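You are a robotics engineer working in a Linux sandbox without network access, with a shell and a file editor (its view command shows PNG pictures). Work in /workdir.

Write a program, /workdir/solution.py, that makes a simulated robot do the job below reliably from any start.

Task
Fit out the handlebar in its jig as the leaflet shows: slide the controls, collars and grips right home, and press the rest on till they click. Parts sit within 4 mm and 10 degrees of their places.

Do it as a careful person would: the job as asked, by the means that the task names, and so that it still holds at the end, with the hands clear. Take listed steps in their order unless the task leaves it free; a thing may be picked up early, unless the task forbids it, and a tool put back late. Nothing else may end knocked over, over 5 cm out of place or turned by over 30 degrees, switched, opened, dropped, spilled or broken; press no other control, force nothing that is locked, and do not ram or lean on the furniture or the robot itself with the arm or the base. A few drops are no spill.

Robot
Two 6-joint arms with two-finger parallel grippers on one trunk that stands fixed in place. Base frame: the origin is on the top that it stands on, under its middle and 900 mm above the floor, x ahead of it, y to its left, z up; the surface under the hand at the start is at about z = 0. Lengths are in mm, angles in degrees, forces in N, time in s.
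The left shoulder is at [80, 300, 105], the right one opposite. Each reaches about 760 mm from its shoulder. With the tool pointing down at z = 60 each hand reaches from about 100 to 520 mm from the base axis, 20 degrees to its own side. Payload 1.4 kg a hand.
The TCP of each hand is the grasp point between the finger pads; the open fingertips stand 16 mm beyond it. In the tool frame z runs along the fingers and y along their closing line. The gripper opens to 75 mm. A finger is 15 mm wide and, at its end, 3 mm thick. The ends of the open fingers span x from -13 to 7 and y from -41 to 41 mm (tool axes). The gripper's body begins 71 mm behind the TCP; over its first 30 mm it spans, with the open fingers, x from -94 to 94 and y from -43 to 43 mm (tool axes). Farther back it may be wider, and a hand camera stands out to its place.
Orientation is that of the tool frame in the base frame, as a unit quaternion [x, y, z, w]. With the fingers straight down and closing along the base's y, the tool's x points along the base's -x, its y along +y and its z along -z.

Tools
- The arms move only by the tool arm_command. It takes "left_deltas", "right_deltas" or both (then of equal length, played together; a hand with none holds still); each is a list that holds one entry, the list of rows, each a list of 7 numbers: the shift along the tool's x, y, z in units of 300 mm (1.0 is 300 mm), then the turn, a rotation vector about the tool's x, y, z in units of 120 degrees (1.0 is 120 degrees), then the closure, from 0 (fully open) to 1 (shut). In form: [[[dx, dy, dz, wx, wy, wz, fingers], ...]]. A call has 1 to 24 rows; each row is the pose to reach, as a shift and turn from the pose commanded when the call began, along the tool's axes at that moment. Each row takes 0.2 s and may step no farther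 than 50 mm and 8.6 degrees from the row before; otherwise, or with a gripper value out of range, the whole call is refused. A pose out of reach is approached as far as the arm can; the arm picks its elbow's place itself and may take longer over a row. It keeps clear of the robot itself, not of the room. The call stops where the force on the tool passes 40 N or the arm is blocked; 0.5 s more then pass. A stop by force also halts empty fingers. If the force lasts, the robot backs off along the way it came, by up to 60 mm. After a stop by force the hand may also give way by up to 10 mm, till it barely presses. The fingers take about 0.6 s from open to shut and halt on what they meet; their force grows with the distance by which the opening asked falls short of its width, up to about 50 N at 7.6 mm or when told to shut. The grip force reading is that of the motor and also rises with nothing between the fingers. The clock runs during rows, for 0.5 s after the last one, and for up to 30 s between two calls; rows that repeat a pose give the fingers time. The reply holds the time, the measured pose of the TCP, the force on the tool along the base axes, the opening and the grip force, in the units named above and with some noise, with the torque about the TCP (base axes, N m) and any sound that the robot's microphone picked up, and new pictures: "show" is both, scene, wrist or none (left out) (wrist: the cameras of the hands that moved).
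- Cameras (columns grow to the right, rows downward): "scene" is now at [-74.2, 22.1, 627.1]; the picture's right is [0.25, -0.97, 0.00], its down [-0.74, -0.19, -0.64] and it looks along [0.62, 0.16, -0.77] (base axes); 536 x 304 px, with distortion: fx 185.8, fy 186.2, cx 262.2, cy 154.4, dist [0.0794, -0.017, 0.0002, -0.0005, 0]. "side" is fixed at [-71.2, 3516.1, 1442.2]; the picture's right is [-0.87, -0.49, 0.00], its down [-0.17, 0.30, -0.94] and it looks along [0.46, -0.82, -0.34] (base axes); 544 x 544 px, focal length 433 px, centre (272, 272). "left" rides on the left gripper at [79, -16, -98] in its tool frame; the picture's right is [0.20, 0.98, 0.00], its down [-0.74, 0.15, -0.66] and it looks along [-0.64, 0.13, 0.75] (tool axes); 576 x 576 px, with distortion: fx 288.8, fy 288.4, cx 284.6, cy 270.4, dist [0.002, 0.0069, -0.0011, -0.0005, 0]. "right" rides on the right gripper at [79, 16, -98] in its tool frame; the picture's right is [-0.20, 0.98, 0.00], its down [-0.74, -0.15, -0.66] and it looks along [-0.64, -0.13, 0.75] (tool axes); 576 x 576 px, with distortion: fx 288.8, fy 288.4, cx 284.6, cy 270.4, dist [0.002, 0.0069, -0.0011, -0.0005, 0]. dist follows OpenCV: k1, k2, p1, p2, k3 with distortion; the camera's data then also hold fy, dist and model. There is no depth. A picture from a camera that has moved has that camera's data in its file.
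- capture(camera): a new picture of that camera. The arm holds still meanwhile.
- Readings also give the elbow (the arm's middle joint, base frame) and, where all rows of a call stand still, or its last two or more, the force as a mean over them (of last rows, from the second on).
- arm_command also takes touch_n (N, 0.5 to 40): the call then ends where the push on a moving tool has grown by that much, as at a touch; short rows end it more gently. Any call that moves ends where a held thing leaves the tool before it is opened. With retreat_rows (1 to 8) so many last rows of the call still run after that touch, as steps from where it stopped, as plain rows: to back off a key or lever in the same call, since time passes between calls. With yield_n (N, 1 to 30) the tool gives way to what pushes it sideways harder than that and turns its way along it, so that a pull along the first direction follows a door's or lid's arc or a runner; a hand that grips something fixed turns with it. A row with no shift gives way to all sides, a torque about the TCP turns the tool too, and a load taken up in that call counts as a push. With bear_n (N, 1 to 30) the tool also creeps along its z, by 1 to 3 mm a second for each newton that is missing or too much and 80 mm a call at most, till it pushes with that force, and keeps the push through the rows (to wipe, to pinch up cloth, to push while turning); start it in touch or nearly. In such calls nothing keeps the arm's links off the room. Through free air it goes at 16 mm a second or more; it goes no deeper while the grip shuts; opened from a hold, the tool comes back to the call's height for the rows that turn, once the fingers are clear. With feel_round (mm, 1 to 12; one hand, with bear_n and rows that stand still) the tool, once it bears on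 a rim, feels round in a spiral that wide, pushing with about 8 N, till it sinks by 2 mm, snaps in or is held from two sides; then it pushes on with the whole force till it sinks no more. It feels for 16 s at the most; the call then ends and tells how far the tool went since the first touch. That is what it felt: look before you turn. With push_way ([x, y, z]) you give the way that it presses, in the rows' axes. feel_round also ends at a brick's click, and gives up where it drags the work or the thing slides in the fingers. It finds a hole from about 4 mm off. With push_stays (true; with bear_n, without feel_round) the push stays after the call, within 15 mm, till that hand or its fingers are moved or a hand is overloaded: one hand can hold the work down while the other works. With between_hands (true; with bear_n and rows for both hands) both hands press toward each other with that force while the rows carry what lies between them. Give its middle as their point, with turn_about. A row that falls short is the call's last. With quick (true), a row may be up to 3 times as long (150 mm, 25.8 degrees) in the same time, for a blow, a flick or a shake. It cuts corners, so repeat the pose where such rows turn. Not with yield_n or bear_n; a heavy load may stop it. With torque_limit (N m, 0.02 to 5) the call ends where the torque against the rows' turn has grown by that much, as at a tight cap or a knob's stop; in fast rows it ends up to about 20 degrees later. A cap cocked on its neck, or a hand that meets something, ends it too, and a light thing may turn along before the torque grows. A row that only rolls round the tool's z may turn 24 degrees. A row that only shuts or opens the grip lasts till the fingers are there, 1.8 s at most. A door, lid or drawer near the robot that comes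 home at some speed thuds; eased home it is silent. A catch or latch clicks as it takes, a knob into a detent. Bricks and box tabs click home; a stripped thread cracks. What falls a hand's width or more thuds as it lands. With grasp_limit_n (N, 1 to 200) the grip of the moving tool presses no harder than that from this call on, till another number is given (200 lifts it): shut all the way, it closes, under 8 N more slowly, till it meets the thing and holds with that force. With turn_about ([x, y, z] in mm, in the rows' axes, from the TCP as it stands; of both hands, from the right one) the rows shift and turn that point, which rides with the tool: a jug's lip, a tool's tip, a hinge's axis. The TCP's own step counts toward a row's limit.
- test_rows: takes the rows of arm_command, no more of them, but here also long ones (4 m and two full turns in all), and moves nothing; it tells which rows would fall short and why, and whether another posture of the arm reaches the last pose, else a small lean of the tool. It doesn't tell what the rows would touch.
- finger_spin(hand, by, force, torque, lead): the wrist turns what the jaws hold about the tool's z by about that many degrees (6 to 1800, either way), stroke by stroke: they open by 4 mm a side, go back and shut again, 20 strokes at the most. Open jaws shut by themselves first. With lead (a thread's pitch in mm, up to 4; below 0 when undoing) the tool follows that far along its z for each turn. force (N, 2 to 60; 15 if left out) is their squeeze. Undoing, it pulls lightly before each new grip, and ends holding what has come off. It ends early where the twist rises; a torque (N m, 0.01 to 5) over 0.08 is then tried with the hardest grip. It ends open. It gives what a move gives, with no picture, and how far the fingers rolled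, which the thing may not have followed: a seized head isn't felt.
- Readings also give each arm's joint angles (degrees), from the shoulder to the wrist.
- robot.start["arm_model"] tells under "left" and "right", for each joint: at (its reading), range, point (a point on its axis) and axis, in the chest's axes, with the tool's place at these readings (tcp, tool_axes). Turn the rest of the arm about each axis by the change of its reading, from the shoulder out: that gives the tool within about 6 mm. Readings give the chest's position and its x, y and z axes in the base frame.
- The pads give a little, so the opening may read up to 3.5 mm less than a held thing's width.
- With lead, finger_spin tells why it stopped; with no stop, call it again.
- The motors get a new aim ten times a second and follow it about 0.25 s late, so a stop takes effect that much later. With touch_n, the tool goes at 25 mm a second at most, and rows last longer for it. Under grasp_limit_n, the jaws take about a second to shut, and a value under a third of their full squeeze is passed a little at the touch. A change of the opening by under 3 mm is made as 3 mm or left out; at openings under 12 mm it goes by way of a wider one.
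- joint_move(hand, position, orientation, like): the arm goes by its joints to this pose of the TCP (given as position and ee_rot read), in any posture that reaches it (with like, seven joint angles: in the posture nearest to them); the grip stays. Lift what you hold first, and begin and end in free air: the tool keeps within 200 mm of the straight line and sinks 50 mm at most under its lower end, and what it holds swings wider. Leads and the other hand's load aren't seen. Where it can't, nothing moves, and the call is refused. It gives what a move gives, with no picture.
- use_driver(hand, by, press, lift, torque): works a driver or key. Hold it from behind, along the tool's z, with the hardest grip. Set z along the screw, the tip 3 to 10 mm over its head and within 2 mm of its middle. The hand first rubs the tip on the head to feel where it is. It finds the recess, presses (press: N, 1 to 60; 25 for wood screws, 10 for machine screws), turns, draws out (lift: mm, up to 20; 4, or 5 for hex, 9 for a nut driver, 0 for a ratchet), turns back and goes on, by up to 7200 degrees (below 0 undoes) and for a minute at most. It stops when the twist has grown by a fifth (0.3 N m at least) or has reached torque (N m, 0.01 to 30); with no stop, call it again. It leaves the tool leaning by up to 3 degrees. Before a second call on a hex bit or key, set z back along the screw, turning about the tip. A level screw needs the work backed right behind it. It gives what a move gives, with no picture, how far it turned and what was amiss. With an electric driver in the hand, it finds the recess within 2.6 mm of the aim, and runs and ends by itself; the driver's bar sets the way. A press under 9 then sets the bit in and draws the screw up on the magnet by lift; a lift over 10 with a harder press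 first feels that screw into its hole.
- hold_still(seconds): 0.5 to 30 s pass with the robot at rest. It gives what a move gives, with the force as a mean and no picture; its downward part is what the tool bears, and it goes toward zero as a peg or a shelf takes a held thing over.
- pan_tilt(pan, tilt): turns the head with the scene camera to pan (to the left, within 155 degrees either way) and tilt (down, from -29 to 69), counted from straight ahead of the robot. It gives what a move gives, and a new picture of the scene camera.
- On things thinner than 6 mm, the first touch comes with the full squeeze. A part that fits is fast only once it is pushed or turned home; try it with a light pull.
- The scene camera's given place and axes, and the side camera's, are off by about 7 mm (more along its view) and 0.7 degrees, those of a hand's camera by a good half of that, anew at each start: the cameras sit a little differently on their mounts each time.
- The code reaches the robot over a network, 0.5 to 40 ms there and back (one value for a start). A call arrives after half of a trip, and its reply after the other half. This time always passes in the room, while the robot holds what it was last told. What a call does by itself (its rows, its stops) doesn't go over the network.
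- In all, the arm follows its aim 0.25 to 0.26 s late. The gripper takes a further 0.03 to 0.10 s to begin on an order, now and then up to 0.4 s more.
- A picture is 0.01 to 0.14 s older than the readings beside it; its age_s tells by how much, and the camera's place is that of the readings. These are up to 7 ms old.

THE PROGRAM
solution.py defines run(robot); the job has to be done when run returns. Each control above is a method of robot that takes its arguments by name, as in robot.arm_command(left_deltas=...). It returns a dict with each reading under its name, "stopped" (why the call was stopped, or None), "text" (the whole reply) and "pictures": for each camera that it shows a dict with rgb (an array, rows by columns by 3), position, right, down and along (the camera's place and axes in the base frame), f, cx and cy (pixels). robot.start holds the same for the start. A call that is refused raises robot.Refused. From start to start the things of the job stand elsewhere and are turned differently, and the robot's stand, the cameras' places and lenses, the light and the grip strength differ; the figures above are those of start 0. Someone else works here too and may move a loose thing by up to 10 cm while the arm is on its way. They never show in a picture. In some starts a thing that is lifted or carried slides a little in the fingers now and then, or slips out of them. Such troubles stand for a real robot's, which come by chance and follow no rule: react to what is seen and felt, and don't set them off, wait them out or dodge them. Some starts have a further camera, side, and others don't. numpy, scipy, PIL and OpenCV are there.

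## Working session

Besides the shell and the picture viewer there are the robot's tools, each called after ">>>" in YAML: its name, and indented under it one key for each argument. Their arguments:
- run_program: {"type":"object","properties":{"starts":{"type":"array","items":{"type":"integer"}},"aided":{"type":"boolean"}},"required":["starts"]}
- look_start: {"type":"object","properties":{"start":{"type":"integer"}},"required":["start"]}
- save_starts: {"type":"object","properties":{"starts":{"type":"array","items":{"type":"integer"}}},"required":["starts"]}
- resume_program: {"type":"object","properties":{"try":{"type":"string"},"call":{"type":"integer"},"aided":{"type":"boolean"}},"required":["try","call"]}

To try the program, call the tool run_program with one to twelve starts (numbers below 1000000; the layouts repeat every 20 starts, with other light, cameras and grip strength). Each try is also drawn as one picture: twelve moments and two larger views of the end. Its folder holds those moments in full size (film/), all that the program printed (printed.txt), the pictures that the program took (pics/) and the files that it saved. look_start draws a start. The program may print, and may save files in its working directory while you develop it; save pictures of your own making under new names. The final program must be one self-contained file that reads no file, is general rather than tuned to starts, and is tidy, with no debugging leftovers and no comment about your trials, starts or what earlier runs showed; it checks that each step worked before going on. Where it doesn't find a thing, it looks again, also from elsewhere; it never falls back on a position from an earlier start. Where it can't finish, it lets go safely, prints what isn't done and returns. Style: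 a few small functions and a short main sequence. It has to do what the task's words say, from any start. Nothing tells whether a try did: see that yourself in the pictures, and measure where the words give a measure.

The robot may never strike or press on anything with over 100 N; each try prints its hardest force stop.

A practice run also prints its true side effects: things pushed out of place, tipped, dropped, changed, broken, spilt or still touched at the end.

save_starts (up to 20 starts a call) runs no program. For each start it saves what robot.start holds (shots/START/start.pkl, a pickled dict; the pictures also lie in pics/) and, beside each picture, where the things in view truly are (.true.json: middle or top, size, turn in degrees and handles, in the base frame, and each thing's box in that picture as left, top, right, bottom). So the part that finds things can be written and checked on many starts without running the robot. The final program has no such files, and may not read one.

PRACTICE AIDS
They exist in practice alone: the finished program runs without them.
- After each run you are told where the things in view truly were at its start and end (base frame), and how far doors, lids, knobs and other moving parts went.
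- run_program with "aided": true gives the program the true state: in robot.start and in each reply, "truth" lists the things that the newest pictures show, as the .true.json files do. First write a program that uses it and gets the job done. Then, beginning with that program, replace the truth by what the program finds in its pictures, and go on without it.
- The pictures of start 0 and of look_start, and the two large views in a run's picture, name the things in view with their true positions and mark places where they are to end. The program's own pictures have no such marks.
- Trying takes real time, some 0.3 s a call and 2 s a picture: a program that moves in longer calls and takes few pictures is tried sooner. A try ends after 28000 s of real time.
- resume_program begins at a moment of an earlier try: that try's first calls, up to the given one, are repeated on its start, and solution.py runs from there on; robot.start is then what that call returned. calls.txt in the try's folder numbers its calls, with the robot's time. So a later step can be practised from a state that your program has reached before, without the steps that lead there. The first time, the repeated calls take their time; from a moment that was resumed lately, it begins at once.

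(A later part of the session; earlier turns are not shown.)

>>> run_program:
  starts: [100,101,102,103,104,105,106,107,108,109,110,111]
  aided: true

```text
start 100: the program ran to its end; ended at 1890 s after 957 calls; force stops 0; side effects: none; picture: runs/025_start100/film.png
truly, at the start (base frame, mm): brass bell middle [374.0, 212.0, 42.0], turned -90.0 degrees; hand brake lever middle [309.0, 340.0, 33.0], turned -90.0 degrees; light switch middle [381.0, 102.0, 35.0], turned -90.0 degrees; thumb throttle middle [310.0, -200.0, 33.0], turned -90.0 degrees; grip collar middle [240.0, 308.0, 28.0], turned 162.0 degrees; ribbed grip middle [382.0, 358.0, 28.0], turned 180.0 degrees; grip collar middle [240.0, -204.0, 28.0], turned -5.0 degrees; ribbed grip middle [382.0, -254.0, 28.0], turned -180.0 degrees; bar end cap middle [240.0, 356.0, 28.0], turned 174.0 degrees; bar end cap middle [240.0, -252.0, 28.0], turned 174.0 degrees; speed display middle [378.0, 158.0, 19.0], turned -90.0 degrees; display cover middle [308.0, -276.0, 21.0], turned -90.0 degrees; power key middle [360.0, -174.0, 20.0], turned -90.0 degrees; front lamp middle [379.0, 267.0, 32.0], turned -90.0 degrees; turn signal middle [336.0, -142.0, 24.0], turned -90.0 degrees; turn signal middle [388.0, -142.0, 24.0], turned -90.0 degrees
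truly, at the end (base frame, mm): brass bell middle [246.0, 135.0, 98.0], turned -90.0 degrees; hand brake lever middle [268.0, 200.0, 86.0], turned -90.0 degrees; light switch middle [246.0, 5.0, 90.0], turned -90.0 degrees; thumb throttle middle [240.0, -13.0, 89.0], turned -90.0 degrees; grip collar middle [251.0, 167.0, 93.0], turned 0.0 degrees; ribbed grip middle [251.0, 223.0, 93.0], turned 0.0 degrees; grip collar middle [251.0, -27.0, 93.0], turned 0.0 degrees; ribbed grip middle [251.0, -83.0, 93.0], turned 0.0 degrees; bar end cap middle [251.0, 279.0, 94.0], turned 180.0 degrees; bar end cap middle [250.0, -140.0, 94.0], turned -179.0 degrees; speed display middle [257.0, 70.0, 113.0], turned -90.0 degrees; display cover middle [257.0, 70.0, 115.0], turned -90.0 degrees; power key middle [284.0, -156.0, 20.0], turned -45.0 degrees; front lamp middle [379.0, 267.0, 32.0], turned -90.0 degrees; turn signal middle [336.0, -142.0, 24.0], turned -90.0 degrees; turn signal middle [388.0, -142.0, 24.0], turned -90.0 degrees
Giving up: the key could not be fitted.
Not fitted: key, lamp, right signal, left signal

start 101: the program ran to its end; ended at 1558 s after 702 calls; force stops 0; side effects: none; picture: runs/025_start101/film.png
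truly, at the start (base frame, mm): brass bell middle [374.0, 212.0, 42.0], turned -90.0 degrees; hand brake lever middle [309.0, 340.0, 33.0], turned -90.0 degrees; light switch middle [381.0, 102.0, 35.0], turned -90.0 degrees; thumb throttle middle [310.0, -200.0, 33.0], turned -90.0 degrees; grip collar middle [240.0, 308.0, 28.0], turned 162.0 degrees; ribbed grip middle [382.0, 358.0, 28.0], turned 180.0 degrees; grip collar middle [240.0, -204.0, 28.0], turned -5.0 degrees; ribbed grip middle [382.0, -254.0, 28.0], turned -180.0 degrees; bar end cap middle [240.0, 356.0, 28.0], turned 174.0 degrees; bar end cap middle [240.0, -252.0, 28.0], turned 174.0 degrees; speed display middle [378.0, 158.0, 19.0], turned -90.0 degrees; display cover middle [308.0, -276.0, 21.0], turned -90.0 degrees; power key middle [360.0, -174.0, 20.0], turned -90.0 degrees; front lamp middle [379.0, 267.0, 32.0], turned -90.0 degrees; turn signal middle [336.0, -142.0, 24.0], turned -90.0 degrees; turn signal middle [388.0, -142.0, 24.0], turned -90.0 degrees
truly, at the end (base frame, mm): brass bell middle [245.0, 135.0, 98.0], turned -89.0 degrees; hand brake lever middle [265.0, 202.0, 87.0], turned -88.0 degrees; light switch middle [246.0, 5.0, 90.0], turned -89.0 degrees; thumb throttle middle [241.0, -13.0, 89.0], turned -89.0 degrees; grip collar middle [249.0, 168.0, 93.0], turned -1.0 degrees; ribbed grip middle [248.0, 223.0, 93.0], turned 1.0 degrees; grip collar middle [251.0, -27.0, 93.0], turned 1.0 degrees; ribbed grip middle [252.0, -82.0, 93.0], turned 1.0 degrees; bar end cap middle [247.0, 280.0, 94.0], turned 2.0 degrees; bar end cap middle [253.0, -139.0, 94.0], turned -178.0 degrees; speed display middle [256.0, 71.0, 113.0], turned -89.0 degrees; display cover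 middle [256.0, 71.0, 115.0], turned -89.0 degrees; power key middle [210.0, 70.0, 114.0], turned -90.0 degrees; front lamp middle [317.0, 71.0, 110.0], turned -90.0 degrees; turn signal middle [317.0, 29.0, 102.0], turned -89.0 degrees; turn signal middle [316.0, 113.0, 102.0], turned -89.0 degrees
truly, parts that move: wheel hub bearing slides from 0 (shut) to 7 (open) mm: 0 at the start, 0 to 0 on the way, 0 at the end; crimp press sliding table slides from 0 (shut) to 120 (open) mm: 120 at the start, 120 to 120 on the way, 120 at the end
All parts are fitted.

start 102: the program ran to its end; ended at 1621 s after 722 calls; force stops 0; side effects: none; picture: runs/025_start102/film.png
truly, at the start (base frame, mm): brass bell middle [374.0, 212.0, 42.0], turned -90.0 degrees; hand brake lever middle [309.0, 340.0, 33.0], turned -90.0 degrees; light switch middle [381.0, 102.0, 35.0], turned -90.0 degrees; thumb throttle middle [310.0, -200.0, 33.0], turned -90.0 degrees; grip collar middle [240.0, 308.0, 28.0], turned 162.0 degrees; ribbed grip middle [382.0, 358.0, 28.0], turned 180.0 degrees; ribbed grip middle [382.0, -254.0, 28.0], turned -180.0 degrees; bar end cap middle [240.0, 356.0, 28.0], turned 174.0 degrees; speed display middle [378.0, 158.0, 19.0], turned -90.0 degrees; display cover middle [308.0, -276.0, 21.0], turned -90.0 degrees; power key middle [360.0, -174.0, 20.0], turned -90.0 degrees; front lamp middle [379.0, 267.0, 32.0], turned -90.0 degrees; turn signal middle [336.0, -142.0, 24.0], turned -90.0 degrees; turn signal middle [388.0, -142.0, 24.0], turned -90.0 degrees; crimp press sliding table middle [540.0, -360.0, 38.0], slid to 120.0 (shut 0.0, open 120.0); wheel hub bearing middle [320.0, -470.0, 41.0], slid to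 0.0 (shut 0.0, open 7.0)
truly, at the end (base frame, mm): brass bell middle [245.0, 135.0, 98.0], turned -89.0 degrees; hand brake lever middle [266.0, 201.0, 86.0], turned -89.0 degrees; grip collar middle [249.0, 167.0, 93.0], turned 1.0 degrees; ribbed grip middle [248.0, 222.0, 93.0], turned 1.0 degrees; ribbed grip middle [252.0, -83.0, 93.0], turned 1.0 degrees; bar end cap middle [253.0, -139.0, 94.0], turned -179.0 degrees; display cover middle [256.0, 70.0, 115.0], turned -89.0 degrees; front lamp middle [318.0, 71.0, 110.0], turned -90.0 degrees; turn signal middle [316.0, 113.0, 102.0], turned -91.0 degrees; wheel hub bearing middle [320.0, -470.0, 41.0], slid to 0.0 (shut 0.0, open 7.0); wheel hub middle [320.0, -470.0, 19.0], turned 0.0 degrees; wheel hub bearing middle [260.0, -560.0, 41.0], slid to 0.0 (shut 0.0, open 7.0); wheel hub middle [260.0, -560.0, 19.0], turned 0.0 degrees; bare handlebar middle [265.0, 70.0, 68.0], turned -89.0 degrees; green t-shirt middle [63.0, -604.0, 34.0], its own corners (two of the hem, then the upper outer ends) [[71.0, -684.0, 2.0], [59.0, -612.0, 1.0], [161.0, -555.0, 1.0], [-13.0, -658.0, 1.0]], the middle of its top edge [87.0, -517.0, 8.0], 20% lying open; handlebar kit board middle [304.0, 52.0, 31.0], turned -90.0 degrees
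truly, parts that move: crimp press sliding table slides from 0 (shut) to 120 (open) mm: 120 at the start, 120 to 120 on the way, 120 at the end; wheel hub bearing slides from 0 (shut) to 7 (open) mm: 0 at the start, 0 to 0 on the way, 0 at the end; pack charger mode dial turns from 0 (shut) to 120 (open) degrees: 0 at the start, 0 to 0 on the way, 0 at the end; programmer pin clamp turns from 0 (shut) to 100 (open) degrees: 100 at the start, 100 to 100 on the way, 100 at the end; service bench left top drawer slides from 0 (shut) to 368 (open) mm: 0 at the start, 0 to 0 on the way, 0 at the end; pack charger start button slides from 0 (shut) to 3 (open) mm: -0 at the start, -0 to -0 on the way, -0 at the end; load tester load button slides from 0 (shut) to 3 (open) mm: -0 at the start, -0 to -0 on the way, -0 at the end; programmer start button slides from 0 (shut) to 3 (open) mm: -0 at the start, -0 to -0 on the way, -0 at the end
All parts are fitted.

start 103: the program ran to its end; ended at 830 s after 347 calls; force stops 0; side effects: none; picture: runs/025_start103/film.png
truly, at the start (base frame, mm): brass bell middle [374.0, 212.0, 42.0], turned -90.0 degrees; hand brake lever middle [309.0, 340.0, 33.0], turned -90.0 degrees; light switch middle [381.0, 102.0, 35.0], turned -90.0 degrees; thumb throttle middle [310.0, -200.0, 33.0], turned -90.0 degrees; grip collar middle [240.0, 308.0, 28.0], turned 162.0 degrees; ribbed grip middle [382.0, 358.0, 28.0], turned 180.0 degrees; grip collar middle [240.0, -204.0, 28.0], turned -5.0 degrees; ribbed grip middle [382.0, -254.0, 28.0], turned -180.0 degrees; bar end cap middle [240.0, 356.0, 28.0], turned 174.0 degrees; bar end cap middle [240.0, -252.0, 28.0], turned 174.0 degrees; speed display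 middle [378.0, 158.0, 19.0], turned -90.0 degrees; display cover middle [308.0, -276.0, 21.0], turned -90.0 degrees; power key middle [360.0, -174.0, 20.0], turned -90.0 degrees; front lamp middle [379.0, 267.0, 32.0], turned -90.0 degrees; turn signal middle [336.0, -142.0, 24.0], turned -90.0 degrees; turn signal middle [388.0, -142.0, 24.0], turned -90.0 degrees
truly, at the end (base frame, mm): brass bell middle [247.0, 134.0, 98.0], turned -91.0 degrees; hand brake lever middle [309.0, 338.0, 35.0], turned -89.0 degrees; light switch middle [244.0, 4.0, 90.0], turned -91.0 degrees; thumb throttle middle [239.0, -14.0, 89.0], turned -91.0 degrees; grip collar middle [240.0, 307.0, 28.0], turned 173.0 degrees; ribbed grip middle [382.0, 357.0, 28.0], turned 180.0 degrees; grip collar middle [240.0, -205.0, 28.0], turned -4.0 degrees; ribbed grip middle [382.0, -255.0, 28.0], turned -180.0 degrees; bar end cap middle [240.0, 355.0, 28.0], turned 174.0 degrees; bar end cap middle [240.0, -253.0, 28.0], turned 174.0 degrees; speed display middle [322.0, 148.0, 19.0], turned -91.0 degrees; display cover middle [308.0, -277.0, 21.0], turned -90.0 degrees; power key middle [300.0, -95.0, 20.0], turned 179.0 degrees; front lamp middle [378.0, 266.0, 32.0], turned -90.0 degrees; turn signal middle [336.0, -143.0, 24.0], turned -90.0 degrees; turn signal middle [388.0, -143.0, 24.0], turned -90.0 degrees
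Giving up: the display could not be fitted.
Not fitted: brake lever, right collar, left collar, right grip, left grip, right end cap, left end cap, display, cover, key, lamp, right signal, left signal

start 104: the program ran to its end; ended at 1759 s after 786 calls; force stops 0; side effects: none; picture: runs/025_start104/film.png
truly, at the start (base frame, mm): brass bell middle [374.0, 212.0, 42.0], turned -90.0 degrees; hand brake lever middle [309.0, 340.0, 33.0], turned -90.0 degrees; light switch middle [381.0, 102.0, 35.0], turned -90.0 degrees; thumb throttle middle [310.0, -200.0, 33.0], turned -90.0 degrees; grip collar middle [240.0, 308.0, 28.0], turned 162.0 degrees; ribbed grip middle [382.0, 358.0, 28.0], turned 180.0 degrees; grip collar middle [240.0, -204.0, 28.0], turned -5.0 degrees; ribbed grip middle [382.0, -254.0, 28.0], turned -180.0 degrees; bar end cap middle [240.0, 356.0, 28.0], turned 174.0 degrees; bar end cap middle [240.0, -252.0, 28.0], turned 174.0 degrees; speed display middle [378.0, 158.0, 19.0], turned -90.0 degrees; display cover middle [308.0, -276.0, 21.0], turned -90.0 degrees; power key middle [360.0, -174.0, 20.0], turned -90.0 degrees; front lamp middle [379.0, 267.0, 32.0], turned -90.0 degrees; turn signal middle [336.0, -142.0, 24.0], turned -90.0 degrees; turn signal middle [388.0, -142.0, 24.0], turned -90.0 degrees
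truly, at the end (base frame, mm): brass bell middle [246.0, 135.0, 98.0], turned -90.0 degrees; hand brake lever middle [267.0, 201.0, 86.0], turned -90.0 degrees; light switch middle [245.0, 5.0, 90.0], turned -90.0 degrees; thumb throttle middle [240.0, -13.0, 89.0], turned -90.0 degrees; grip collar middle [250.0, 167.0, 93.0], turned 0.0 degrees; ribbed grip middle [250.0, 223.0, 93.0], turned 0.0 degrees; grip collar middle [250.0, -27.0, 93.0], turned 0.0 degrees; ribbed grip middle [250.0, -82.0, 93.0], turned 0.0 degrees; bar end cap middle [250.0, 280.0, 94.0], turned 175.0 degrees; bar end cap middle [250.0, -139.0, 94.0], turned 0.0 degrees; speed display middle [256.0, 70.0, 113.0], turned -90.0 degrees; display cover middle [256.0, 70.0, 115.0], turned -90.0 degrees; power key middle [280.0, -135.0, 20.0], turned 179.0 degrees; front lamp middle [379.0, 267.0, 32.0], turned -90.0 degrees; turn signal middle [336.0, -142.0, 24.0], turned -90.0 degrees; turn signal middle [388.0, -142.0, 24.0], turned -90.0 degrees
truly, parts that move: wheel hub bearing slides from 0 (shut) to 7 (open) mm: 0 at the start, 0 to 0 on the way, 0 at the end; crimp press sliding table slides from 0 (shut) to 120 (open) mm: 120 at the start, 120 to 120 on the way, 120 at the end
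Giving up: the key could not be found.
Not fitted: key, lamp, right signal, left signal

start 105: the program ran to its end; ended at 1511 s after 684 calls; force stops 0; side effects: none; picture: runs/025_start105/film.png
truly, at the start (base frame, mm): brass bell middle [374.0, 212.0, 42.0], turned -90.0 degrees; hand brake lever middle [309.0, 340.0, 33.0], turned -90.0 degrees; light switch middle [381.0, 102.0, 35.0], turned -90.0 degrees; thumb throttle middle [310.0, -200.0, 33.0], turned -90.0 degrees; grip collar middle [240.0, 308.0, 28.0], turned 162.0 degrees; ribbed grip middle [382.0, 358.0, 28.0], turned 180.0 degrees; grip collar middle [240.0, -204.0, 28.0], turned -5.0 degrees; ribbed grip middle [382.0, -254.0, 28.0], turned -180.0 degrees; bar end cap middle [240.0, 356.0, 28.0], turned 174.0 degrees; bar end cap middle [240.0, -252.0, 28.0], turned 174.0 degrees; speed display middle [378.0, 158.0, 19.0], turned -90.0 degrees; display cover middle [308.0, -276.0, 21.0], turned -90.0 degrees; power key middle [360.0, -174.0, 20.0], turned -90.0 degrees; front lamp middle [379.0, 267.0, 32.0], turned -90.0 degrees; turn signal middle [336.0, -142.0, 24.0], turned -90.0 degrees; turn signal middle [388.0, -142.0, 24.0], turned -90.0 degrees
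truly, at the end (base frame, mm): brass bell middle [245.0, 135.0, 98.0], turned -89.0 degrees; hand brake lever middle [266.0, 202.0, 87.0], turned -89.0 degrees; light switch middle [246.0, 5.0, 90.0], turned -89.0 degrees; thumb throttle middle [241.0, -13.0, 89.0], turned -89.0 degrees; grip collar middle [249.0, 168.0, 93.0], turned 2.0 degrees; ribbed grip middle [248.0, 223.0, 93.0], turned 1.0 degrees; grip collar middle [251.0, -27.0, 93.0], turned 1.0 degrees; ribbed grip middle [252.0, -83.0, 93.0], turned 1.0 degrees; bar end cap middle [247.0, 280.0, 94.0], turned 180.0 degrees; bar end cap middle [253.0, -139.0, 94.0], turned 0.0 degrees; speed display middle [256.0, 70.0, 113.0], turned -89.0 degrees; display cover middle [256.0, 70.0, 115.0], turned -89.0 degrees; power key middle [210.0, 69.0, 114.0], turned 1.0 degrees; front lamp middle [318.0, 71.0, 110.0], turned -89.0 degrees; turn signal middle [316.0, 113.0, 102.0], turned -89.0 degrees; turn signal middle [318.0, 29.0, 102.0], turned -89.0 degrees
All parts are fitted.

start 106: the program ran to its end; ended at 1537 s after 706 calls; force stops 0; side effects: none; picture: runs/025_start106/film.png
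truly, at the start (base frame, mm): brass bell middle [374.0, 212.0, 42.0], turned -90.0 degrees; hand brake lever middle [309.0, 340.0, 33.0], turned -90.0 degrees; light switch middle [381.0, 102.0, 35.0], turned -90.0 degrees; thumb throttle middle [310.0, -200.0, 33.0], turned -90.0 degrees; grip collar middle [240.0, 308.0, 28.0], turned 162.0 degrees; ribbed grip middle [382.0, 358.0, 28.0], turned 180.0 degrees; grip collar middle [240.0, -204.0, 28.0], turned -5.0 degrees; ribbed grip middle [382.0, -254.0, 28.0], turned -180.0 degrees; bar end cap middle [240.0, 356.0, 28.0], turned 174.0 degrees; bar end cap middle [240.0, -252.0, 28.0], turned 174.0 degrees; speed display middle [378.0, 158.0, 19.0], turned -90.0 degrees; display cover middle [308.0, -276.0, 21.0], turned -90.0 degrees; power key middle [360.0, -174.0, 20.0], turned -90.0 degrees; front lamp middle [379.0, 267.0, 32.0], turned -90.0 degrees; turn signal middle [336.0, -142.0, 24.0], turned -90.0 degrees; turn signal middle [388.0, -142.0, 24.0], turned -90.0 degrees
truly, at the end (base frame, mm): brass bell middle [246.0, 135.0, 98.0], turned -89.0 degrees; hand brake lever middle [265.0, 202.0, 87.0], turned -88.0 degrees; light switch middle [246.0, 5.0, 90.0], turned -89.0 degrees; thumb throttle middle [241.0, -13.0, 89.0], turned -89.0 degrees; grip collar middle [249.0, 168.0, 93.0], turned 1.0 degrees; ribbed grip middle [248.0, 223.0, 93.0], turned 1.0 degrees; grip collar middle [251.0, -27.0, 93.0], turned 1.0 degrees; ribbed grip middle [252.0, -82.0, 93.0], turned 1.0 degrees; bar end cap middle [247.0, 280.0, 94.0], turned 180.0 degrees; bar end cap middle [253.0, -139.0, 94.0], turned -179.0 degrees; speed display middle [256.0, 70.0, 113.0], turned -89.0 degrees; display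 cover middle [256.0, 70.0, 115.0], turned -89.0 degrees; power key middle [210.0, 70.0, 114.0], turned 1.0 degrees; front lamp middle [318.0, 71.0, 110.0], turned -89.0 degrees; turn signal middle [317.0, 113.0, 102.0], turned -90.0 degrees; turn signal middle [318.0, 29.0, 102.0], turned -87.0 degrees
truly, parts that move: wheel hub bearing slides from 0 (shut) to 7 (open) mm: 0 at the start, 0 to 0 on the way, 0 at the end; crimp press sliding table slides from 0 (shut) to 120 (open) mm: 120 at the start, 120 to 120 on the way, 120 at the end
All parts are fitted.

start 107: the program ran to its end; ended at 1541 s after 682 calls; force stops 0; side effects: none; picture: runs/025_start107/film.png
truly, at the start (base frame, mm): brass bell middle [374.0, 212.0, 42.0], turned -90.0 degrees; hand brake lever middle [309.0, 340.0, 33.0], turned -90.0 degrees; light switch middle [381.0, 102.0, 35.0], turned -90.0 degrees; thumb throttle middle [310.0, -200.0, 33.0], turned -90.0 degrees; grip collar middle [240.0, 308.0, 28.0], turned 162.0 degrees; ribbed grip middle [382.0, 358.0, 28.0], turned 180.0 degrees; grip collar middle [240.0, -204.0, 28.0], turned -5.0 degrees; ribbed grip middle [382.0, -254.0, 28.0], turned -180.0 degrees; bar end cap middle [240.0, 356.0, 28.0], turned 174.0 degrees; bar end cap middle [240.0, -252.0, 28.0], turned 174.0 degrees; speed display middle [378.0, 158.0, 19.0], turned -90.0 degrees; display cover middle [308.0, -276.0, 21.0], turned -90.0 degrees; power key middle [360.0, -174.0, 20.0], turned -90.0 degrees; front lamp middle [379.0, 267.0, 32.0], turned -90.0 degrees; turn signal middle [336.0, -142.0, 24.0], turned -90.0 degrees; turn signal middle [388.0, -142.0, 24.0], turned -90.0 degrees
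truly, at the end (base frame, mm): brass bell middle [246.0, 135.0, 98.0], turned -89.0 degrees; hand brake lever middle [265.0, 202.0, 87.0], turned -88.0 degrees; light switch middle [246.0, 5.0, 90.0], turned -89.0 degrees; thumb throttle middle [241.0, -13.0, 89.0], turned -89.0 degrees; grip collar middle [249.0, 168.0, 93.0], turned 1.0 degrees; ribbed grip middle [248.0, 223.0, 93.0], turned 1.0 degrees; grip collar middle [251.0, -27.0, 93.0], turned 1.0 degrees; ribbed grip middle [252.0, -82.0, 93.0], turned 1.0 degrees; bar end cap middle [247.0, 280.0, 94.0], turned 180.0 degrees; bar end cap middle [253.0, -139.0, 94.0], turned 0.0 degrees; speed display middle [256.0, 70.0, 113.0], turned -90.0 degrees; display cover middle [256.0, 70.0, 115.0], turned -89.0 degrees; power key middle [210.0, 70.0, 114.0], turned -44.0 degrees; front lamp middle [318.0, 71.0, 110.0], turned -89.0 degrees; turn signal middle [316.0, 113.0, 102.0], turned -89.0 degrees; turn signal middle [318.0, 29.0, 102.0], turned -89.0 degrees
All parts are fitted.

start 108: the program ran to its end; ended at 1516 s after 690 calls; force stops 0; side effects: none; picture: runs/025_start108/film.png
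truly, at the start (base frame, mm): brass bell middle [374.0, 212.0, 42.0], turned -90.0 degrees; hand brake lever middle [309.0, 340.0, 33.0], turned -90.0 degrees; light switch middle [381.0, 102.0, 35.0], turned -90.0 degrees; thumb throttle middle [310.0, -200.0, 33.0], turned -90.0 degrees; grip collar middle [240.0, 308.0, 28.0], turned 162.0 degrees; ribbed grip middle [382.0, 358.0, 28.0], turned 180.0 degrees; ribbed grip middle [382.0, -254.0, 28.0], turned -180.0 degrees; bar end cap middle [240.0, 356.0, 28.0], turned 174.0 degrees; speed display middle [378.0, 158.0, 19.0], turned -90.0 degrees; display cover middle [308.0, -276.0, 21.0], turned -90.0 degrees; power key middle [360.0, -174.0, 20.0], turned -90.0 degrees; front lamp middle [379.0, 267.0, 32.0], turned -90.0 degrees; turn signal middle [336.0, -142.0, 24.0], turned -90.0 degrees; turn signal middle [388.0, -142.0, 24.0], turned -90.0 degrees; crimp press sliding table middle [540.0, -360.0, 38.0], slid to 120.0 (shut 0.0, open 120.0); wheel hub bearing middle [320.0, -470.0, 41.0], slid to 0.0 (shut 0.0, open 7.0)
truly, at the end (base frame, mm): brass bell middle [245.0, 135.0, 98.0], turned -89.0 degrees; hand brake lever middle [265.0, 201.0, 87.0], turned -89.0 degrees; grip collar middle [249.0, 168.0, 93.0], turned 2.0 degrees; ribbed grip middle [248.0, 223.0, 93.0], turned 1.0 degrees; ribbed grip middle [252.0, -82.0, 93.0], turned 1.0 degrees; bar end cap middle [253.0, -139.0, 94.0], turned -179.0 degrees; display cover middle [256.0, 70.0, 115.0], turned -89.0 degrees; front lamp middle [317.0, 71.0, 110.0], turned -89.0 degrees; turn signal middle [316.0, 113.0, 102.0], turned -89.0 degrees; wheel hub bearing middle [320.0, -470.0, 41.0], slid to 0.0 (shut 0.0, open 7.0); wheel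 hub middle [320.0, -470.0, 19.0], turned 0.0 degrees; wheel hub bearing middle [260.0, -560.0, 41.0], slid to 0.0 (shut 0.0, open 7.0); wheel hub middle [260.0, -560.0, 19.0], turned 0.0 degrees; bare handlebar middle [265.0, 70.0, 68.0], turned -89.0 degrees; green t-shirt middle [63.0, -604.0, 34.0], its own corners (two of the hem, then the upper outer ends) [[71.0, -684.0, 2.0], [59.0, -612.0, 1.0], [161.0, -555.0, 1.0], [-13.0, -658.0, 1.0]], the middle of its top edge [87.0, -517.0, 8.0], 20% lying open; handlebar kit board middle [304.0, 52.0, 31.0], turned -90.0 degrees
truly, parts that move: crimp press sliding table slides from 0 (shut) to 120 (open) mm: 120 at the start, 120 to 120 on the way, 120 at the end; wheel hub bearing slides from 0 (shut) to 7 (open) mm: 0 at the start, 0 to 0 on the way, 0 at the end; pack charger mode dial turns from 0 (shut) to 120 (open) degrees: 0 at the start, 0 to 0 on the way, 0 at the end; load tester load button slides from 0 (shut) to 3 (open) mm: -0 at the start, -0 to -0 on the way, -0 at the end; programmer pin clamp turns from 0 (shut) to 100 (open) degrees: 100 at the start, 100 to 100 on the way, 100 at the end; service bench left top drawer slides from 0 (shut) to 368 (open) mm: 0 at the start, 0 to 0 on the way, 0 at the end; pack charger start button slides from 0 (shut) to 3 (open) mm: -0 at the start, -0 to -0 on the way, -0 at the end; programmer start button slides from 0 (shut) to 3 (open) mm: -0 at the start, -0 to -0 on the way, -0 at the end
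All parts are fitted.

start 109: the program ran to its end; ended at 2629 s after 1260 calls; force stops 0; side effects: none; picture: runs/025_start109/film.png
truly, at the start (base frame, mm): brass bell middle [374.0, 212.0, 42.0], turned -90.0 degrees; hand brake lever middle [309.0, 340.0, 33.0], turned -90.0 degrees; light switch middle [381.0, 102.0, 35.0], turned -90.0 degrees; thumb throttle middle [310.0, -200.0, 33.0], turned -90.0 degrees; grip collar middle [240.0, 308.0, 28.0], turned 162.0 degrees; ribbed grip middle [382.0, 358.0, 28.0], turned 180.0 degrees; grip collar middle [240.0, -204.0, 28.0], turned -5.0 degrees; ribbed grip middle [382.0, -254.0, 28.0], turned -180.0 degrees; bar end cap middle [240.0, 356.0, 28.0], turned 174.0 degrees; bar end cap middle [240.0, -252.0, 28.0], turned 174.0 degrees; speed display middle [378.0, 158.0, 19.0], turned -90.0 degrees; display cover middle [308.0, -276.0, 21.0], turned -90.0 degrees; power key middle [360.0, -174.0, 20.0], turned -90.0 degrees; front lamp middle [379.0, 267.0, 32.0], turned -90.0 degrees; turn signal middle [336.0, -142.0, 24.0], turned -90.0 degrees; turn signal middle [388.0, -142.0, 24.0], turned -90.0 degrees
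truly, at the end (base frame, mm): brass bell middle [246.0, 135.0, 98.0], turned -90.0 degrees; hand brake lever middle [268.0, 201.0, 87.0], turned -90.0 degrees; light switch middle [245.0, 5.0, 90.0], turned -90.0 degrees; thumb throttle middle [240.0, -13.0, 89.0], turned -90.0 degrees; grip collar middle [250.0, 167.0, 93.0], turned 0.0 degrees; ribbed grip middle [250.0, 222.0, 93.0], turned 0.0 degrees; grip collar middle [250.0, -27.0, 93.0], turned 0.0 degrees; ribbed grip middle [250.0, -82.0, 93.0], turned 0.0 degrees; bar end cap middle [250.0, 279.0, 94.0], turned 178.0 degrees; bar end cap middle [249.0, -140.0, 94.0], turned -180.0 degrees; speed display middle [256.0, 70.0, 113.0], turned -91.0 degrees; display cover middle [256.0, 70.0, 115.0], turned -90.0 degrees; power key middle [299.0, -96.0, 20.0], turned -90.0 degrees; front lamp middle [378.0, 267.0, 32.0], turned -90.0 degrees; turn signal middle [336.0, -142.0, 24.0], turned -90.0 degrees; turn signal middle [388.0, -142.0, 24.0], turned -90.0 degrees
Giving up: the key could not be found.
Not fitted: key, lamp, right signal, left signal

start 110: the program ran to its end; ended at 1773 s after 799 calls; force stops 0; side effects: none; picture: runs/025_start110/film.png
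truly, at the start (base frame, mm): brass bell middle [374.0, 212.0, 42.0], turned -90.0 degrees; hand brake lever middle [309.0, 340.0, 33.0], turned -90.0 degrees; light switch middle [381.0, 102.0, 35.0], turned -90.0 degrees; thumb throttle middle [310.0, -200.0, 33.0], turned -90.0 degrees; grip collar middle [240.0, 308.0, 28.0], turned 162.0 degrees; ribbed grip middle [382.0, 358.0, 28.0], turned 180.0 degrees; grip collar middle [240.0, -204.0, 28.0], turned -5.0 degrees; ribbed grip middle [382.0, -254.0, 28.0], turned -180.0 degrees; bar end cap middle [240.0, 356.0, 28.0], turned 174.0 degrees; bar end cap middle [240.0, -252.0, 28.0], turned 174.0 degrees; speed display middle [378.0, 158.0, 19.0], turned -90.0 degrees; display cover middle [308.0, -276.0, 21.0], turned -90.0 degrees; power key middle [360.0, -174.0, 20.0], turned -90.0 degrees; front lamp middle [379.0, 267.0, 32.0], turned -90.0 degrees; turn signal middle [336.0, -142.0, 24.0], turned -90.0 degrees; turn signal middle [388.0, -142.0, 24.0], turned -90.0 degrees
truly, at the end (base frame, mm): brass bell middle [246.0, 135.0, 98.0], turned -90.0 degrees; hand brake lever middle [267.0, 201.0, 86.0], turned -90.0 degrees; light switch middle [246.0, 5.0, 90.0], turned -90.0 degrees; thumb throttle middle [240.0, -13.0, 89.0], turned -90.0 degrees; grip collar middle [250.0, 168.0, 93.0], turned 0.0 degrees; ribbed grip middle [249.0, 222.0, 93.0], turned 0.0 degrees; grip collar middle [251.0, -27.0, 93.0], turned 0.0 degrees; ribbed grip middle [251.0, -82.0, 93.0], turned 0.0 degrees; bar end cap middle [249.0, 280.0, 94.0], turned 178.0 degrees; bar end cap middle [251.0, -139.0, 94.0], turned 0.0 degrees; speed display middle [256.0, 70.0, 113.0], turned -90.0 degrees; display cover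 middle [256.0, 70.0, 115.0], turned -90.0 degrees; power key middle [281.0, -135.0, 20.0], turned 179.0 degrees; front lamp middle [379.0, 267.0, 32.0], turned -90.0 degrees; turn signal middle [336.0, -142.0, 24.0], turned -90.0 degrees; turn signal middle [388.0, -142.0, 24.0], turned -90.0 degrees
Giving up: the key could not be found.
Not fitted: key, lamp, right signal, left signal

start 111: the program ran to its end; ended at 1512 s after 694 calls; force stops 0; side effects: none; picture: runs/025_start111/film.png
truly, at the start (base frame, mm): brass bell middle [374.0, 212.0, 42.0], turned -90.0 degrees; hand brake lever middle [309.0, 340.0, 33.0], turned -90.0 degrees; light switch middle [381.0, 102.0, 35.0], turned -90.0 degrees; thumb throttle middle [310.0, -200.0, 33.0], turned -90.0 degrees; grip collar middle [240.0, 308.0, 28.0], turned 162.0 degrees; ribbed grip middle [382.0, 358.0, 28.0], turned 180.0 degrees; grip collar middle [240.0, -204.0, 28.0], turned -5.0 degrees; ribbed grip middle [382.0, -254.0, 28.0], turned -180.0 degrees; bar end cap middle [240.0, 356.0, 28.0], turned 174.0 degrees; bar end cap middle [240.0, -252.0, 28.0], turned 174.0 degrees; speed display middle [378.0, 158.0, 19.0], turned -90.0 degrees; display cover middle [308.0, -276.0, 21.0], turned -90.0 degrees; power key middle [360.0, -174.0, 20.0], turned -90.0 degrees; front lamp middle [379.0, 267.0, 32.0], turned -90.0 degrees; turn signal middle [336.0, -142.0, 24.0], turned -90.0 degrees; turn signal middle [388.0, -142.0, 24.0], turned -90.0 degrees
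truly, at the end (base frame, mm): brass bell middle [245.0, 135.0, 98.0], turned -89.0 degrees; hand brake lever middle [265.0, 202.0, 87.0], turned -88.0 degrees; light switch middle [246.0, 5.0, 90.0], turned -89.0 degrees; thumb throttle middle [241.0, -13.0, 89.0], turned -89.0 degrees; grip collar middle [249.0, 168.0, 93.0], turned 1.0 degrees; ribbed grip middle [248.0, 223.0, 93.0], turned 1.0 degrees; grip collar middle [251.0, -27.0, 93.0], turned 1.0 degrees; ribbed grip middle [252.0, -82.0, 93.0], turned 1.0 degrees; bar end cap middle [247.0, 279.0, 94.0], turned -180.0 degrees; bar end cap middle [253.0, -139.0, 94.0], turned 0.0 degrees; speed display middle [256.0, 70.0, 113.0], turned -89.0 degrees; display cover middle [256.0, 70.0, 115.0], turned -89.0 degrees; power key middle [210.0, 69.0, 114.0], turned 180.0 degrees; front lamp middle [318.0, 71.0, 110.0], turned -90.0 degrees; turn signal middle [316.0, 113.0, 102.0], turned -89.0 degrees; turn signal middle [318.0, 29.0, 102.0], turned -88.0 degrees
All parts are fitted.
```

```bash
cd /workdir; for s in 100 101 102 103 104 105 106 107 108 109 110 111; do echo "== $s"; grep -E "PRINT|RELAY|MISSING" runs/025_start$s/log.txt | cut -c1-150 | awk '{k=$0; sub(/^\[[0-9]+\] /,"",k); if(k!=p) print; p=k}' | head -22; done
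```

```text
== 100
[79] PRINT Setback: the hand was stopped.
[167] PRINT placing display [143.  93.]
[168] PLAN display left t 371.6 lean 10 yaw [90, 90] 49.400000000000006 merit 0.02 RELAY [125.3  88.2] -> [143.  93.] tip [0. 0.]
[179] PRINT Setback: the hand does not get to the display.
[182] PLAN display left t 400.2 lean 10 yaw [90, 90] 49.400000000000006 merit 0.02 RELAY [129.4  87.5] -> [143.  93.] tip [ 0.  14.9]
[204] PRINT placed
[204] PRINT placing key [  35. -224.]
[205] PLAN key right t 472.5 lean 10 yaw [-120, -30] 13.6 merit 0.24 RELAY [ 108.  -243.2] -> [  35. -224.] tip [0. 0.]
[229] PRINT placed
[446] PRINT Setback: the right end cap is not home.
[806] PLAN display left t 1467.6 lean 18 yaw [89, 90] 49.400000000000006 merit 0.00 RELAY [136.   94.6] -> [125.3  88.2] tip [  0.  -14.9]
[915] PLAN key right t 1706.4 lean 15 yaw [-90, -90] 13.900000000000002 merit 0.20 RELAY [  33.2 -225.9] -> [ 108.  -243.2] tip [0. 0.]
[915] PRINT Setback: there is no clear way for the hand.
[918] PLAN key right t 1721.6 lean 15 yaw [-90, -90] 13.900000000000002 merit 0.20 RELAY [  33.2 -225.9] -> [ 108.  -243.2] tip [0. 0.]
[918] PRINT Setback: there is no clear way for the hand.
[921] PLAN key right t 1736.8 lean 15 yaw [-90, -90] 13.900000000000002 merit 0.20 RELAY [  33.2 -225.9] -> [ 108.  -243.2] tip [0. 0.]
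[921] PRINT Setback: there is no clear way for the hand.
[924] PLAN key right t 1751.8 lean 15 yaw [-90, -90] 13.900000000000002 merit 0.20 RELAY [  33.2 -225.9] -> [ 108.  -243.2] tip [0. 0.]
[924] PRINT Setback: there is no clear way for the hand.
[927] PLAN key right t 1766.5 lean 15 yaw [-90, -90] 13.900000000000002 merit 0.20 RELAY [  33.2 -225.9] -> [ 108.  -243.2] tip [0. 0.]
[927] PRINT Setback: there is no clear way for the hand.
[930] PLAN key right t 1781.2 lean 15 yaw [-90, -90] 13.900000000000002 merit 0.20 RELAY [  33.2 -225.9] -> [ 108.  -243.2] tip [0. 0.]
== 101
[126] PRINT placing display [143.  93.]
[127] PLAN display left t 297.5 lean 10 yaw [90, 90] 49.400000000000006 merit 0.02 RELAY [125.6  88.3] -> [143.  93.] tip [0. 0.]
[149] PRINT placed
[149] PRINT placing key [ 152. -244.]
[150] PLAN key right t 372.2 lean 18 yaw [90, 90] 13.900000000000002 merit 0.16 RELAY [ 108.2 -243.7] -> [ 152. -244.] tip [0. 0.]
[172] PRINT placed
[417] PLAN display left t 911.2 lean 18 yaw [89, 90] 49.400000000000006 merit 0.00 RELAY [137.6  92.9] -> [125.6  88.3] tip [ 0.  14.9]
[446] PRINT Setback: the display has been moved.
[520] PLAN key right t 1135.3 lean 10 yaw [-45, -90] 13.900000000000002 merit 0.18 RELAY [ 146.6 -241.6] -> [ 108.2 -243.7] tip [0. 0.]
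[702] PRINT All parts are fitted.
== 102
[131] PRINT placing display [86. 68.]
[132] PLAN display left t 313.3 lean 0 yaw [90, 90] 49.6 merit 0.12 RELAY [126.   88.4] -> [86. 68.] tip [0. 0.]
[158] PRINT placed
[158] PRINT placing key [ 152. -175.]
[160] PLAN key right t 398.4 lean 18 yaw [45, 90] 13.900000000000002 merit 0.16 RELAY [ 108.5 -244.2] -> [ 152. -175.] tip [0. 0.]
[183] PRINT placed
[202] PLAN display left t 490.8 lean 0 yaw [89, 90] 49.400000000000006 merit 0.10 RELAY [81.7 69.5] -> [126.   88.4] tip [ 0.  14.9]
[517] PLAN key right t 1127.8 lean 10 yaw [60, 90] 13.900000000000002 merit 0.16 RELAY [ 149.7 -175.6] -> [ 108.5 -244.2] tip [0. 0.]
[722] PRINT All parts are fitted.
== 103
[128] PRINT placing display [79. 75.]
[129] PLAN display left t 307.3 lean 0 yaw [90, 45] 49.6 merit 0.15 RELAY [126.   88.4] -> [79. 75.] tip [0. 0.]
[138] PRINT Setback: the hand does not get to the display.
[141] PLAN display left t 336.6 lean 0 yaw [91, 90] 49.400000000000006 merit 0.10 RELAY [125.8  88.2] -> [79. 75.] tip [ 0.  14.9]
[165] PRINT placed
[165] PRINT placing key [  50. -164.]
[166] PLAN key right t 421.0 lean 10 yaw [75, 0] 13.6 merit 0.23 RELAY [ 108.9 -243.7] -> [  50. -164.] tip [0. 0.]
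[193] PRINT placed
[212] MISSING display
[230] PLAN display left t 562.2 lean 10 yaw [0, 90] 39.8 merit 0.00 RELAY [72.3 79.3] -> [126.   88.4] tip [-19.7   0. ]
[232] PRINT Setback: the hand met something on its way.
[235] PLAN display left t 581.7 lean 10 yaw [0, 90] 39.8 merit 0.00 RELAY [72.3 79.3] -> [126.   88.4] tip [-19.7   0. ]
[237] PRINT Setback: the hand met something on its way.
[240] PLAN display left t 595.6 lean 10 yaw [0, 90] 39.8 merit 0.00 RELAY [72.3 79.3] -> [126.   88.4] tip [-19.7   0. ]
[245] PRINT Setback: the hand met something on its way.
[248] PLAN display left t 614.7 lean 10 yaw [0, 90] 39.8 merit 0.00 RELAY [71.6 79.7] -> [126.   88.4] tip [-19.7   0. ]
[260] PRINT Setback: the hand does not get to the display.
[263] PLAN display left t 645.2 lean 0 yaw [1, 90] 39.8 merit 0.00 RELAY [71.7 80.8] -> [126.   88.4] tip [-19.7   0. ]
[274] PRINT Setback: the hand met something on its way.
[277] PLAN display left t 672.6 lean 10 yaw [0, 90] 39.8 merit 0.00 RELAY [71.4 79.9] -> [126.   88.4] tip [-19.7   0. ]
[290] PRINT Setback: the hand does not get to the display.
[293] PLAN display left t 704.8 lean 10 yaw [0, 90] 39.8 merit 0.00 RELAY [71.  80.8] -> [126.   88.4] tip [-19.7   0. ]
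== 104
[27] PRINT Setback: a move was refused (row 1 steps farther than a row can; nothing moved).
[136] PRINT placing display [74. 86.]
[137] PLAN display left t 317.6 lean 0 yaw [90, 45] 49.6 merit 0.13 RELAY [126.1  88.1] -> [74. 86.] tip [0. 0.]
[159] PRINT placed
[159] PRINT placing key [  28. -204.]
[160] PLAN key right t 391.8 lean 0 yaw [90, 0] 13.900000000000002 merit 0.19 RELAY [ 107.6 -243.4] -> [  28. -204.] tip [ 0. -2.]
[182] PRINT placed
[201] PLAN display left t 486.3 lean 0 yaw [45, 90] 49.6 merit 0.09 RELAY [71.4 86.1] -> [126.1  88.1] tip [0. 0.]
[512] PLAN key right t 1107.3 lean 10 yaw [-45, -90] 13.900000000000002 merit 0.01 RELAY [  30.4 -205.8] -> [ 107.6 -243.4] tip [2. 0.]
[514] PRINT Setback: the key is not where it was.
[536] PLAN key right t 1163.3 lean 0 yaw [0, 90] 13.900000000000002 merit 0.01 RELAY [  28.9 -206.9] -> [ 107.6 -243.4] tip [2. 0.]
[538] PRINT Setback: the key is not where it was.
[560] PLAN key right t 1220.2 lean 0 yaw [45, 90] 13.900000000000002 merit 0.01 RELAY [  28.9 -207. ] -> [ 107.6 -243.4] tip [2. 0.]
[562] PRINT Setback: the key is not where it was.
[584] PLAN key right t 1277.5 lean 0 yaw [-30, 90] 13.900000000000002 merit 0.01 RELAY [  28.9 -206.7] -> [ 107.6 -243.4] tip [2. 0.]
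[586] PRINT Setback: the key is not where it was.
[608] PLAN key right t 1334.3 lean 10 yaw [-30, -90] 13.900000000000002 merit 0.01 RELAY [  29.  -207.1] -> [ 107.6 -243.4] tip [2. 0.]
[610] PRINT Setback: the key is not where it was.
[632] PLAN key right t 1391.3 lean 10 yaw [75, -90] 13.900000000000002 merit 0.01 RELAY [  29.1 -207. ] -> [ 107.6 -243.4] tip [2. 0.]
[634] PRINT Setback: the key is not where it was.
[656] PLAN key right t 1448.3 lean 10 yaw [75, -90] 13.900000000000002 merit 0.01 RELAY [  29.1 -207.1] -> [ 107.6 -243.4] tip [2. 0.]
[658] PRINT Setback: the key is not where it was.
== 105
[128] PRINT placing display [79. 75.]
[129] PLAN display left t 296.8 lean 0 yaw [90, 45] 49.6 merit 0.19 RELAY [125.9  88.2] -> [79. 75.] tip [0. 0.]
[138] PRINT Setback: the hand does not get to the display.
[141] PLAN display left t 325.3 lean 0 yaw [91, 45] 49.400000000000006 merit 0.07 RELAY [128.9  87.4] -> [79. 75.] tip [0. 0.]
[163] PRINT placed
[163] PRINT placing key [  15. -235.]
[164] PLAN key right t 402.9 lean 25 yaw [0, 120] 13.6 merit 0.21 RELAY [ 107.8 -243.2] -> [  15. -235.] tip [0. 0.]
[184] PRINT placed
[203] PLAN display left t 490.6 lean 10 yaw [46, 90] 49.400000000000006 merit 0.01 RELAY [75.4 76.4] -> [125.9  88.2] tip [ 0.  14.9]
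[503] PLAN key right t 1091.3 lean 15 yaw [-90, -90] 13.900000000000002 merit 0.20 RELAY [  15.1 -232.2] -> [ 107.8 -243.2] tip [0. 0.]
[684] PRINT All parts are fitted.
== 106
[30] PRINT Setback: the hand met something on its way.
[147] PRINT placing display [ 58. 125.]
[148] PLAN display left t 330.1 lean 0 yaw [90, 0] 49.6 merit 0.23 RELAY [125.9  88.6] -> [ 58. 125.] tip [0. 0.]
[157] PRINT Setback: the hand does not get to the display.
[160] PLAN display left t 356.5 lean 0 yaw [94, 0] 49.400000000000006 merit 0.21 RELAY [124.4  91.3] -> [ 58. 125.] tip [ 0.  14.9]
[184] PRINT placed
[184] PRINT placing key [  15. -235.]
[185] PLAN key right t 438.1 lean 25 yaw [30, 120] 13.6 merit 0.21 RELAY [ 108.3 -242.6] -> [  15. -235.] tip [0. 0.]
[210] PRINT placed
[229] PLAN display left t 533.1 lean 0 yaw [0, 90] 49.400000000000006 merit 0.18 RELAY [ 57.2 125.7] -> [125.9  88.6] tip [ 0.  14.9]
[524] PLAN key right t 1120.5 lean 15 yaw [-90, -90] 13.900000000000002 merit 0.20 RELAY [  16.  -231.3] -> [ 108.3 -242.6] tip [0. 0.]
[706] PRINT All parts are fitted.
== 107
[131] PRINT placing display [ 58. 125.]
[132] PLAN display left t 311.4 lean 0 yaw [90, 0] 49.400000000000006 merit 0.17 RELAY [125.6  88.6] -> [ 58. 125.] tip [ 0.  14.9]
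[158] PRINT placed
[158] PRINT placing key [  35. -224.]
[159] PLAN key right t 397.8 lean 10 yaw [-90, -30] 13.6 merit 0.24 RELAY [ 106.3 -242.3] -> [  35. -224.] tip [0. 0.]
[181] PRINT placed
[200] PLAN display left t 488.9 lean 0 yaw [1, 90] 49.400000000000006 merit 0.14 RELAY [ 60.9 124.8] -> [125.6  88.6] tip [ 0.  14.9]
[489] PLAN key right t 1072.5 lean 15 yaw [-45, -90] 13.900000000000002 merit 0.20 RELAY [  33.7 -225.7] -> [ 106.3 -242.3] tip [0. 0.]
[489] PRINT Setback: there is no clear way for the hand.
[492] PLAN key right t 1087.1 lean 15 yaw [-90, -90] 13.900000000000002 merit 0.20 RELAY [  33.7 -225.7] -> [ 106.3 -242.3] tip [0. 0.]
[682] PRINT All parts are fitted.
== 108
[126] PRINT placing display [ 71. 108.]
[127] PLAN display left t 295.8 lean 0 yaw [89, 45] 49.6 merit 0.06 RELAY [126.7  88.2] -> [ 71. 108.] tip [0. 0.]
[147] PRINT placed
[147] PRINT placing key [ 152. -175.]
[148] PLAN key right t 362.1 lean 18 yaw [135, 90] 13.900000000000002 merit 0.16 RELAY [ 107.9 -243.6] -> [ 152. -175.] tip [0. 0.]
[172] PRINT placed
[192] PLAN display left t 459.5 lean 0 yaw [45, 89] 49.6 merit 0.18 RELAY [ 69.4 107.5] -> [126.7  88.2] tip [0. 0.]
[359] PRINT Setback: the hand was stopped.
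[500] PLAN key right t 1078.0 lean 18 yaw [45, 90] 13.900000000000002 merit 0.16 RELAY [ 148.5 -170.1] -> [ 107.9 -243.6] tip [0. 0.]
[690] PRINT All parts are fitted.
== 109
[125] PRINT placing display [86. 68.]
[126] PLAN display left t 292.8 lean 0 yaw [90, 90] 49.6 merit 0.18 RELAY [125.7  88. ] -> [86. 68.] tip [0. 0.]
[135] PRINT Setback: the hand does not get to the display.
[138] PLAN display left t 320.7 lean 10 yaw [91, 45] 49.400000000000006 merit 0.02 RELAY [132.5  89.4] -> [86. 68.] tip [0. 0.]
[154] PRINT placed
[154] PRINT placing key [  50. -164.]
[155] PLAN key right t 386.3 lean 10 yaw [15, 0] 13.6 merit 0.24 RELAY [ 108.5 -243.1] -> [  50. -164.] tip [0. 0.]
[182] PRINT placed
[201] MISSING key
[219] PLAN display left t 525.1 lean 25 yaw [-135, -90] 49.6 merit 0.00 RELAY [80.9 71.8] -> [125.7  88. ] tip [0. 0.]
[232] PRINT Setback: the hand does not get to the display.
[235] PLAN display left t 562.7 lean 0 yaw [45, 90] 49.6 merit 0.00 RELAY [79.4 72.2] -> [125.7  88. ] tip [0. 0.]
[483] PRINT Setback: the right end cap is not home.
[710] PRINT Setback: the display has been moved.
[788] PRINT Setback: the key is not where it was.
[810] MISSING key
[830] PRINT Setback: the key is not where it was.
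[852] MISSING key
[872] PRINT Setback: the key is not where it was.
[894] MISSING key
[914] PRINT Setback: the key is not where it was.
[936] MISSING key
== 110
[138] PRINT placing display [95. 85.]
[139] PLAN display left t 322.0 lean 15 yaw [-90, -90] 49.400000000000006 merit 0.21 RELAY [126.8  88. ] -> [95. 85.] tip [ 0.  14.9]
[165] PRINT placed
[165] PRINT placing key [  28. -204.]
[166] PLAN key right t 404.2 lean 0 yaw [165, 0] 13.900000000000002 merit 0.19 RELAY [ 108.3 -244.9] -> [  28. -204.] tip [ 0. -2.]
[193] PRINT placed
[193] PRINT Setback: there is no clear way for the hand.
[421] PLAN display left t 897.5 lean 0 yaw [90, 90] 49.6 merit 0.00 RELAY [91.5 86.5] -> [126.8  88. ] tip [0. 0.]
[524] PLAN key right t 1118.7 lean 10 yaw [0, -90] 13.900000000000002 merit 0.01 RELAY [  28.3 -206.6] -> [ 108.3 -244.9] tip [2. 0.]
[526] PRINT Setback: the key is not where it was.
[548] PLAN key right t 1175.3 lean 10 yaw [60, -90] 13.900000000000002 merit 0.01 RELAY [  28.6 -206.9] -> [ 108.3 -244.9] tip [2. 0.]
[550] PRINT Setback: the key is not where it was.
[572] PLAN key right t 1232.5 lean 10 yaw [-45, -90] 13.900000000000002 merit 0.01 RELAY [  28.6 -206.8] -> [ 108.3 -244.9] tip [2. 0.]
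[574] PRINT Setback: the key is not where it was.
[596] PLAN key right t 1289.5 lean 10 yaw [15, -90] 13.900000000000002 merit 0.01 RELAY [  28.5 -206.9] -> [ 108.3 -244.9] tip [2. 0.]
[598] PRINT Setback: the key is not where it was.
[620] PLAN key right t 1346.6 lean 10 yaw [60, -90] 13.900000000000002 merit 0.01 RELAY [  28.8 -206.8] -> [ 108.3 -244.9] tip [2. 0.]
[622] PRINT Setback: the key is not where it was.
[644] PLAN key right t 1403.3 lean 10 yaw [-45, -90] 13.900000000000002 merit 0.01 RELAY [  28.7 -206.9] -> [ 108.3 -244.9] tip [2. 0.]
[646] PRINT Setback: the key is not where it was.
[668] PLAN key right t 1460.0 lean 10 yaw [0, -90] 13.900000000000002 merit 0.01 RELAY [  28.8 -206.9] -> [ 108.3 -244.9] tip [2. 0.]
[670] PRINT Setback: the key is not where it was.
== 111
[33] PRINT Setback: the hand does not get to the light switch.
[127] PRINT placing display [143.  93.]
[128] PLAN display left t 287.8 lean 10 yaw [90, 90] 49.400000000000006 merit 0.02 RELAY [125.6  88.3] -> [143.  93.] tip [0. 0.]
[138] PRINT Setback: the hand does not get to the display.
[141] PLAN display left t 316.6 lean 10 yaw [90, 90] 49.400000000000006 merit 0.02 RELAY [133.2  84.6] -> [143.  93.] tip [ 0.  14.9]
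[165] PRINT placed
[165] PRINT placing key [ 152. -244.]
[166] PLAN key right t 396.5 lean 30 yaw [75, 0] 13.900000000000002 merit 0.20 RELAY [ 108.1 -244. ] -> [ 152. -244.] tip [0. 0.]
[193] PRINT placed
[417] PLAN display left t 890.6 lean 18 yaw [90, 90] 49.400000000000006 merit 0.00 RELAY [136.8  94.3] -> [125.6  88.3] tip [ 0.  14.9]
[518] PLAN key right t 1101.8 lean 10 yaw [-45, -90] 13.900000000000002 merit 0.18 RELAY [ 144.1 -243.1] -> [ 108.1 -244. ] tip [0. 0.]
[694] PRINT All parts are fitted.
```

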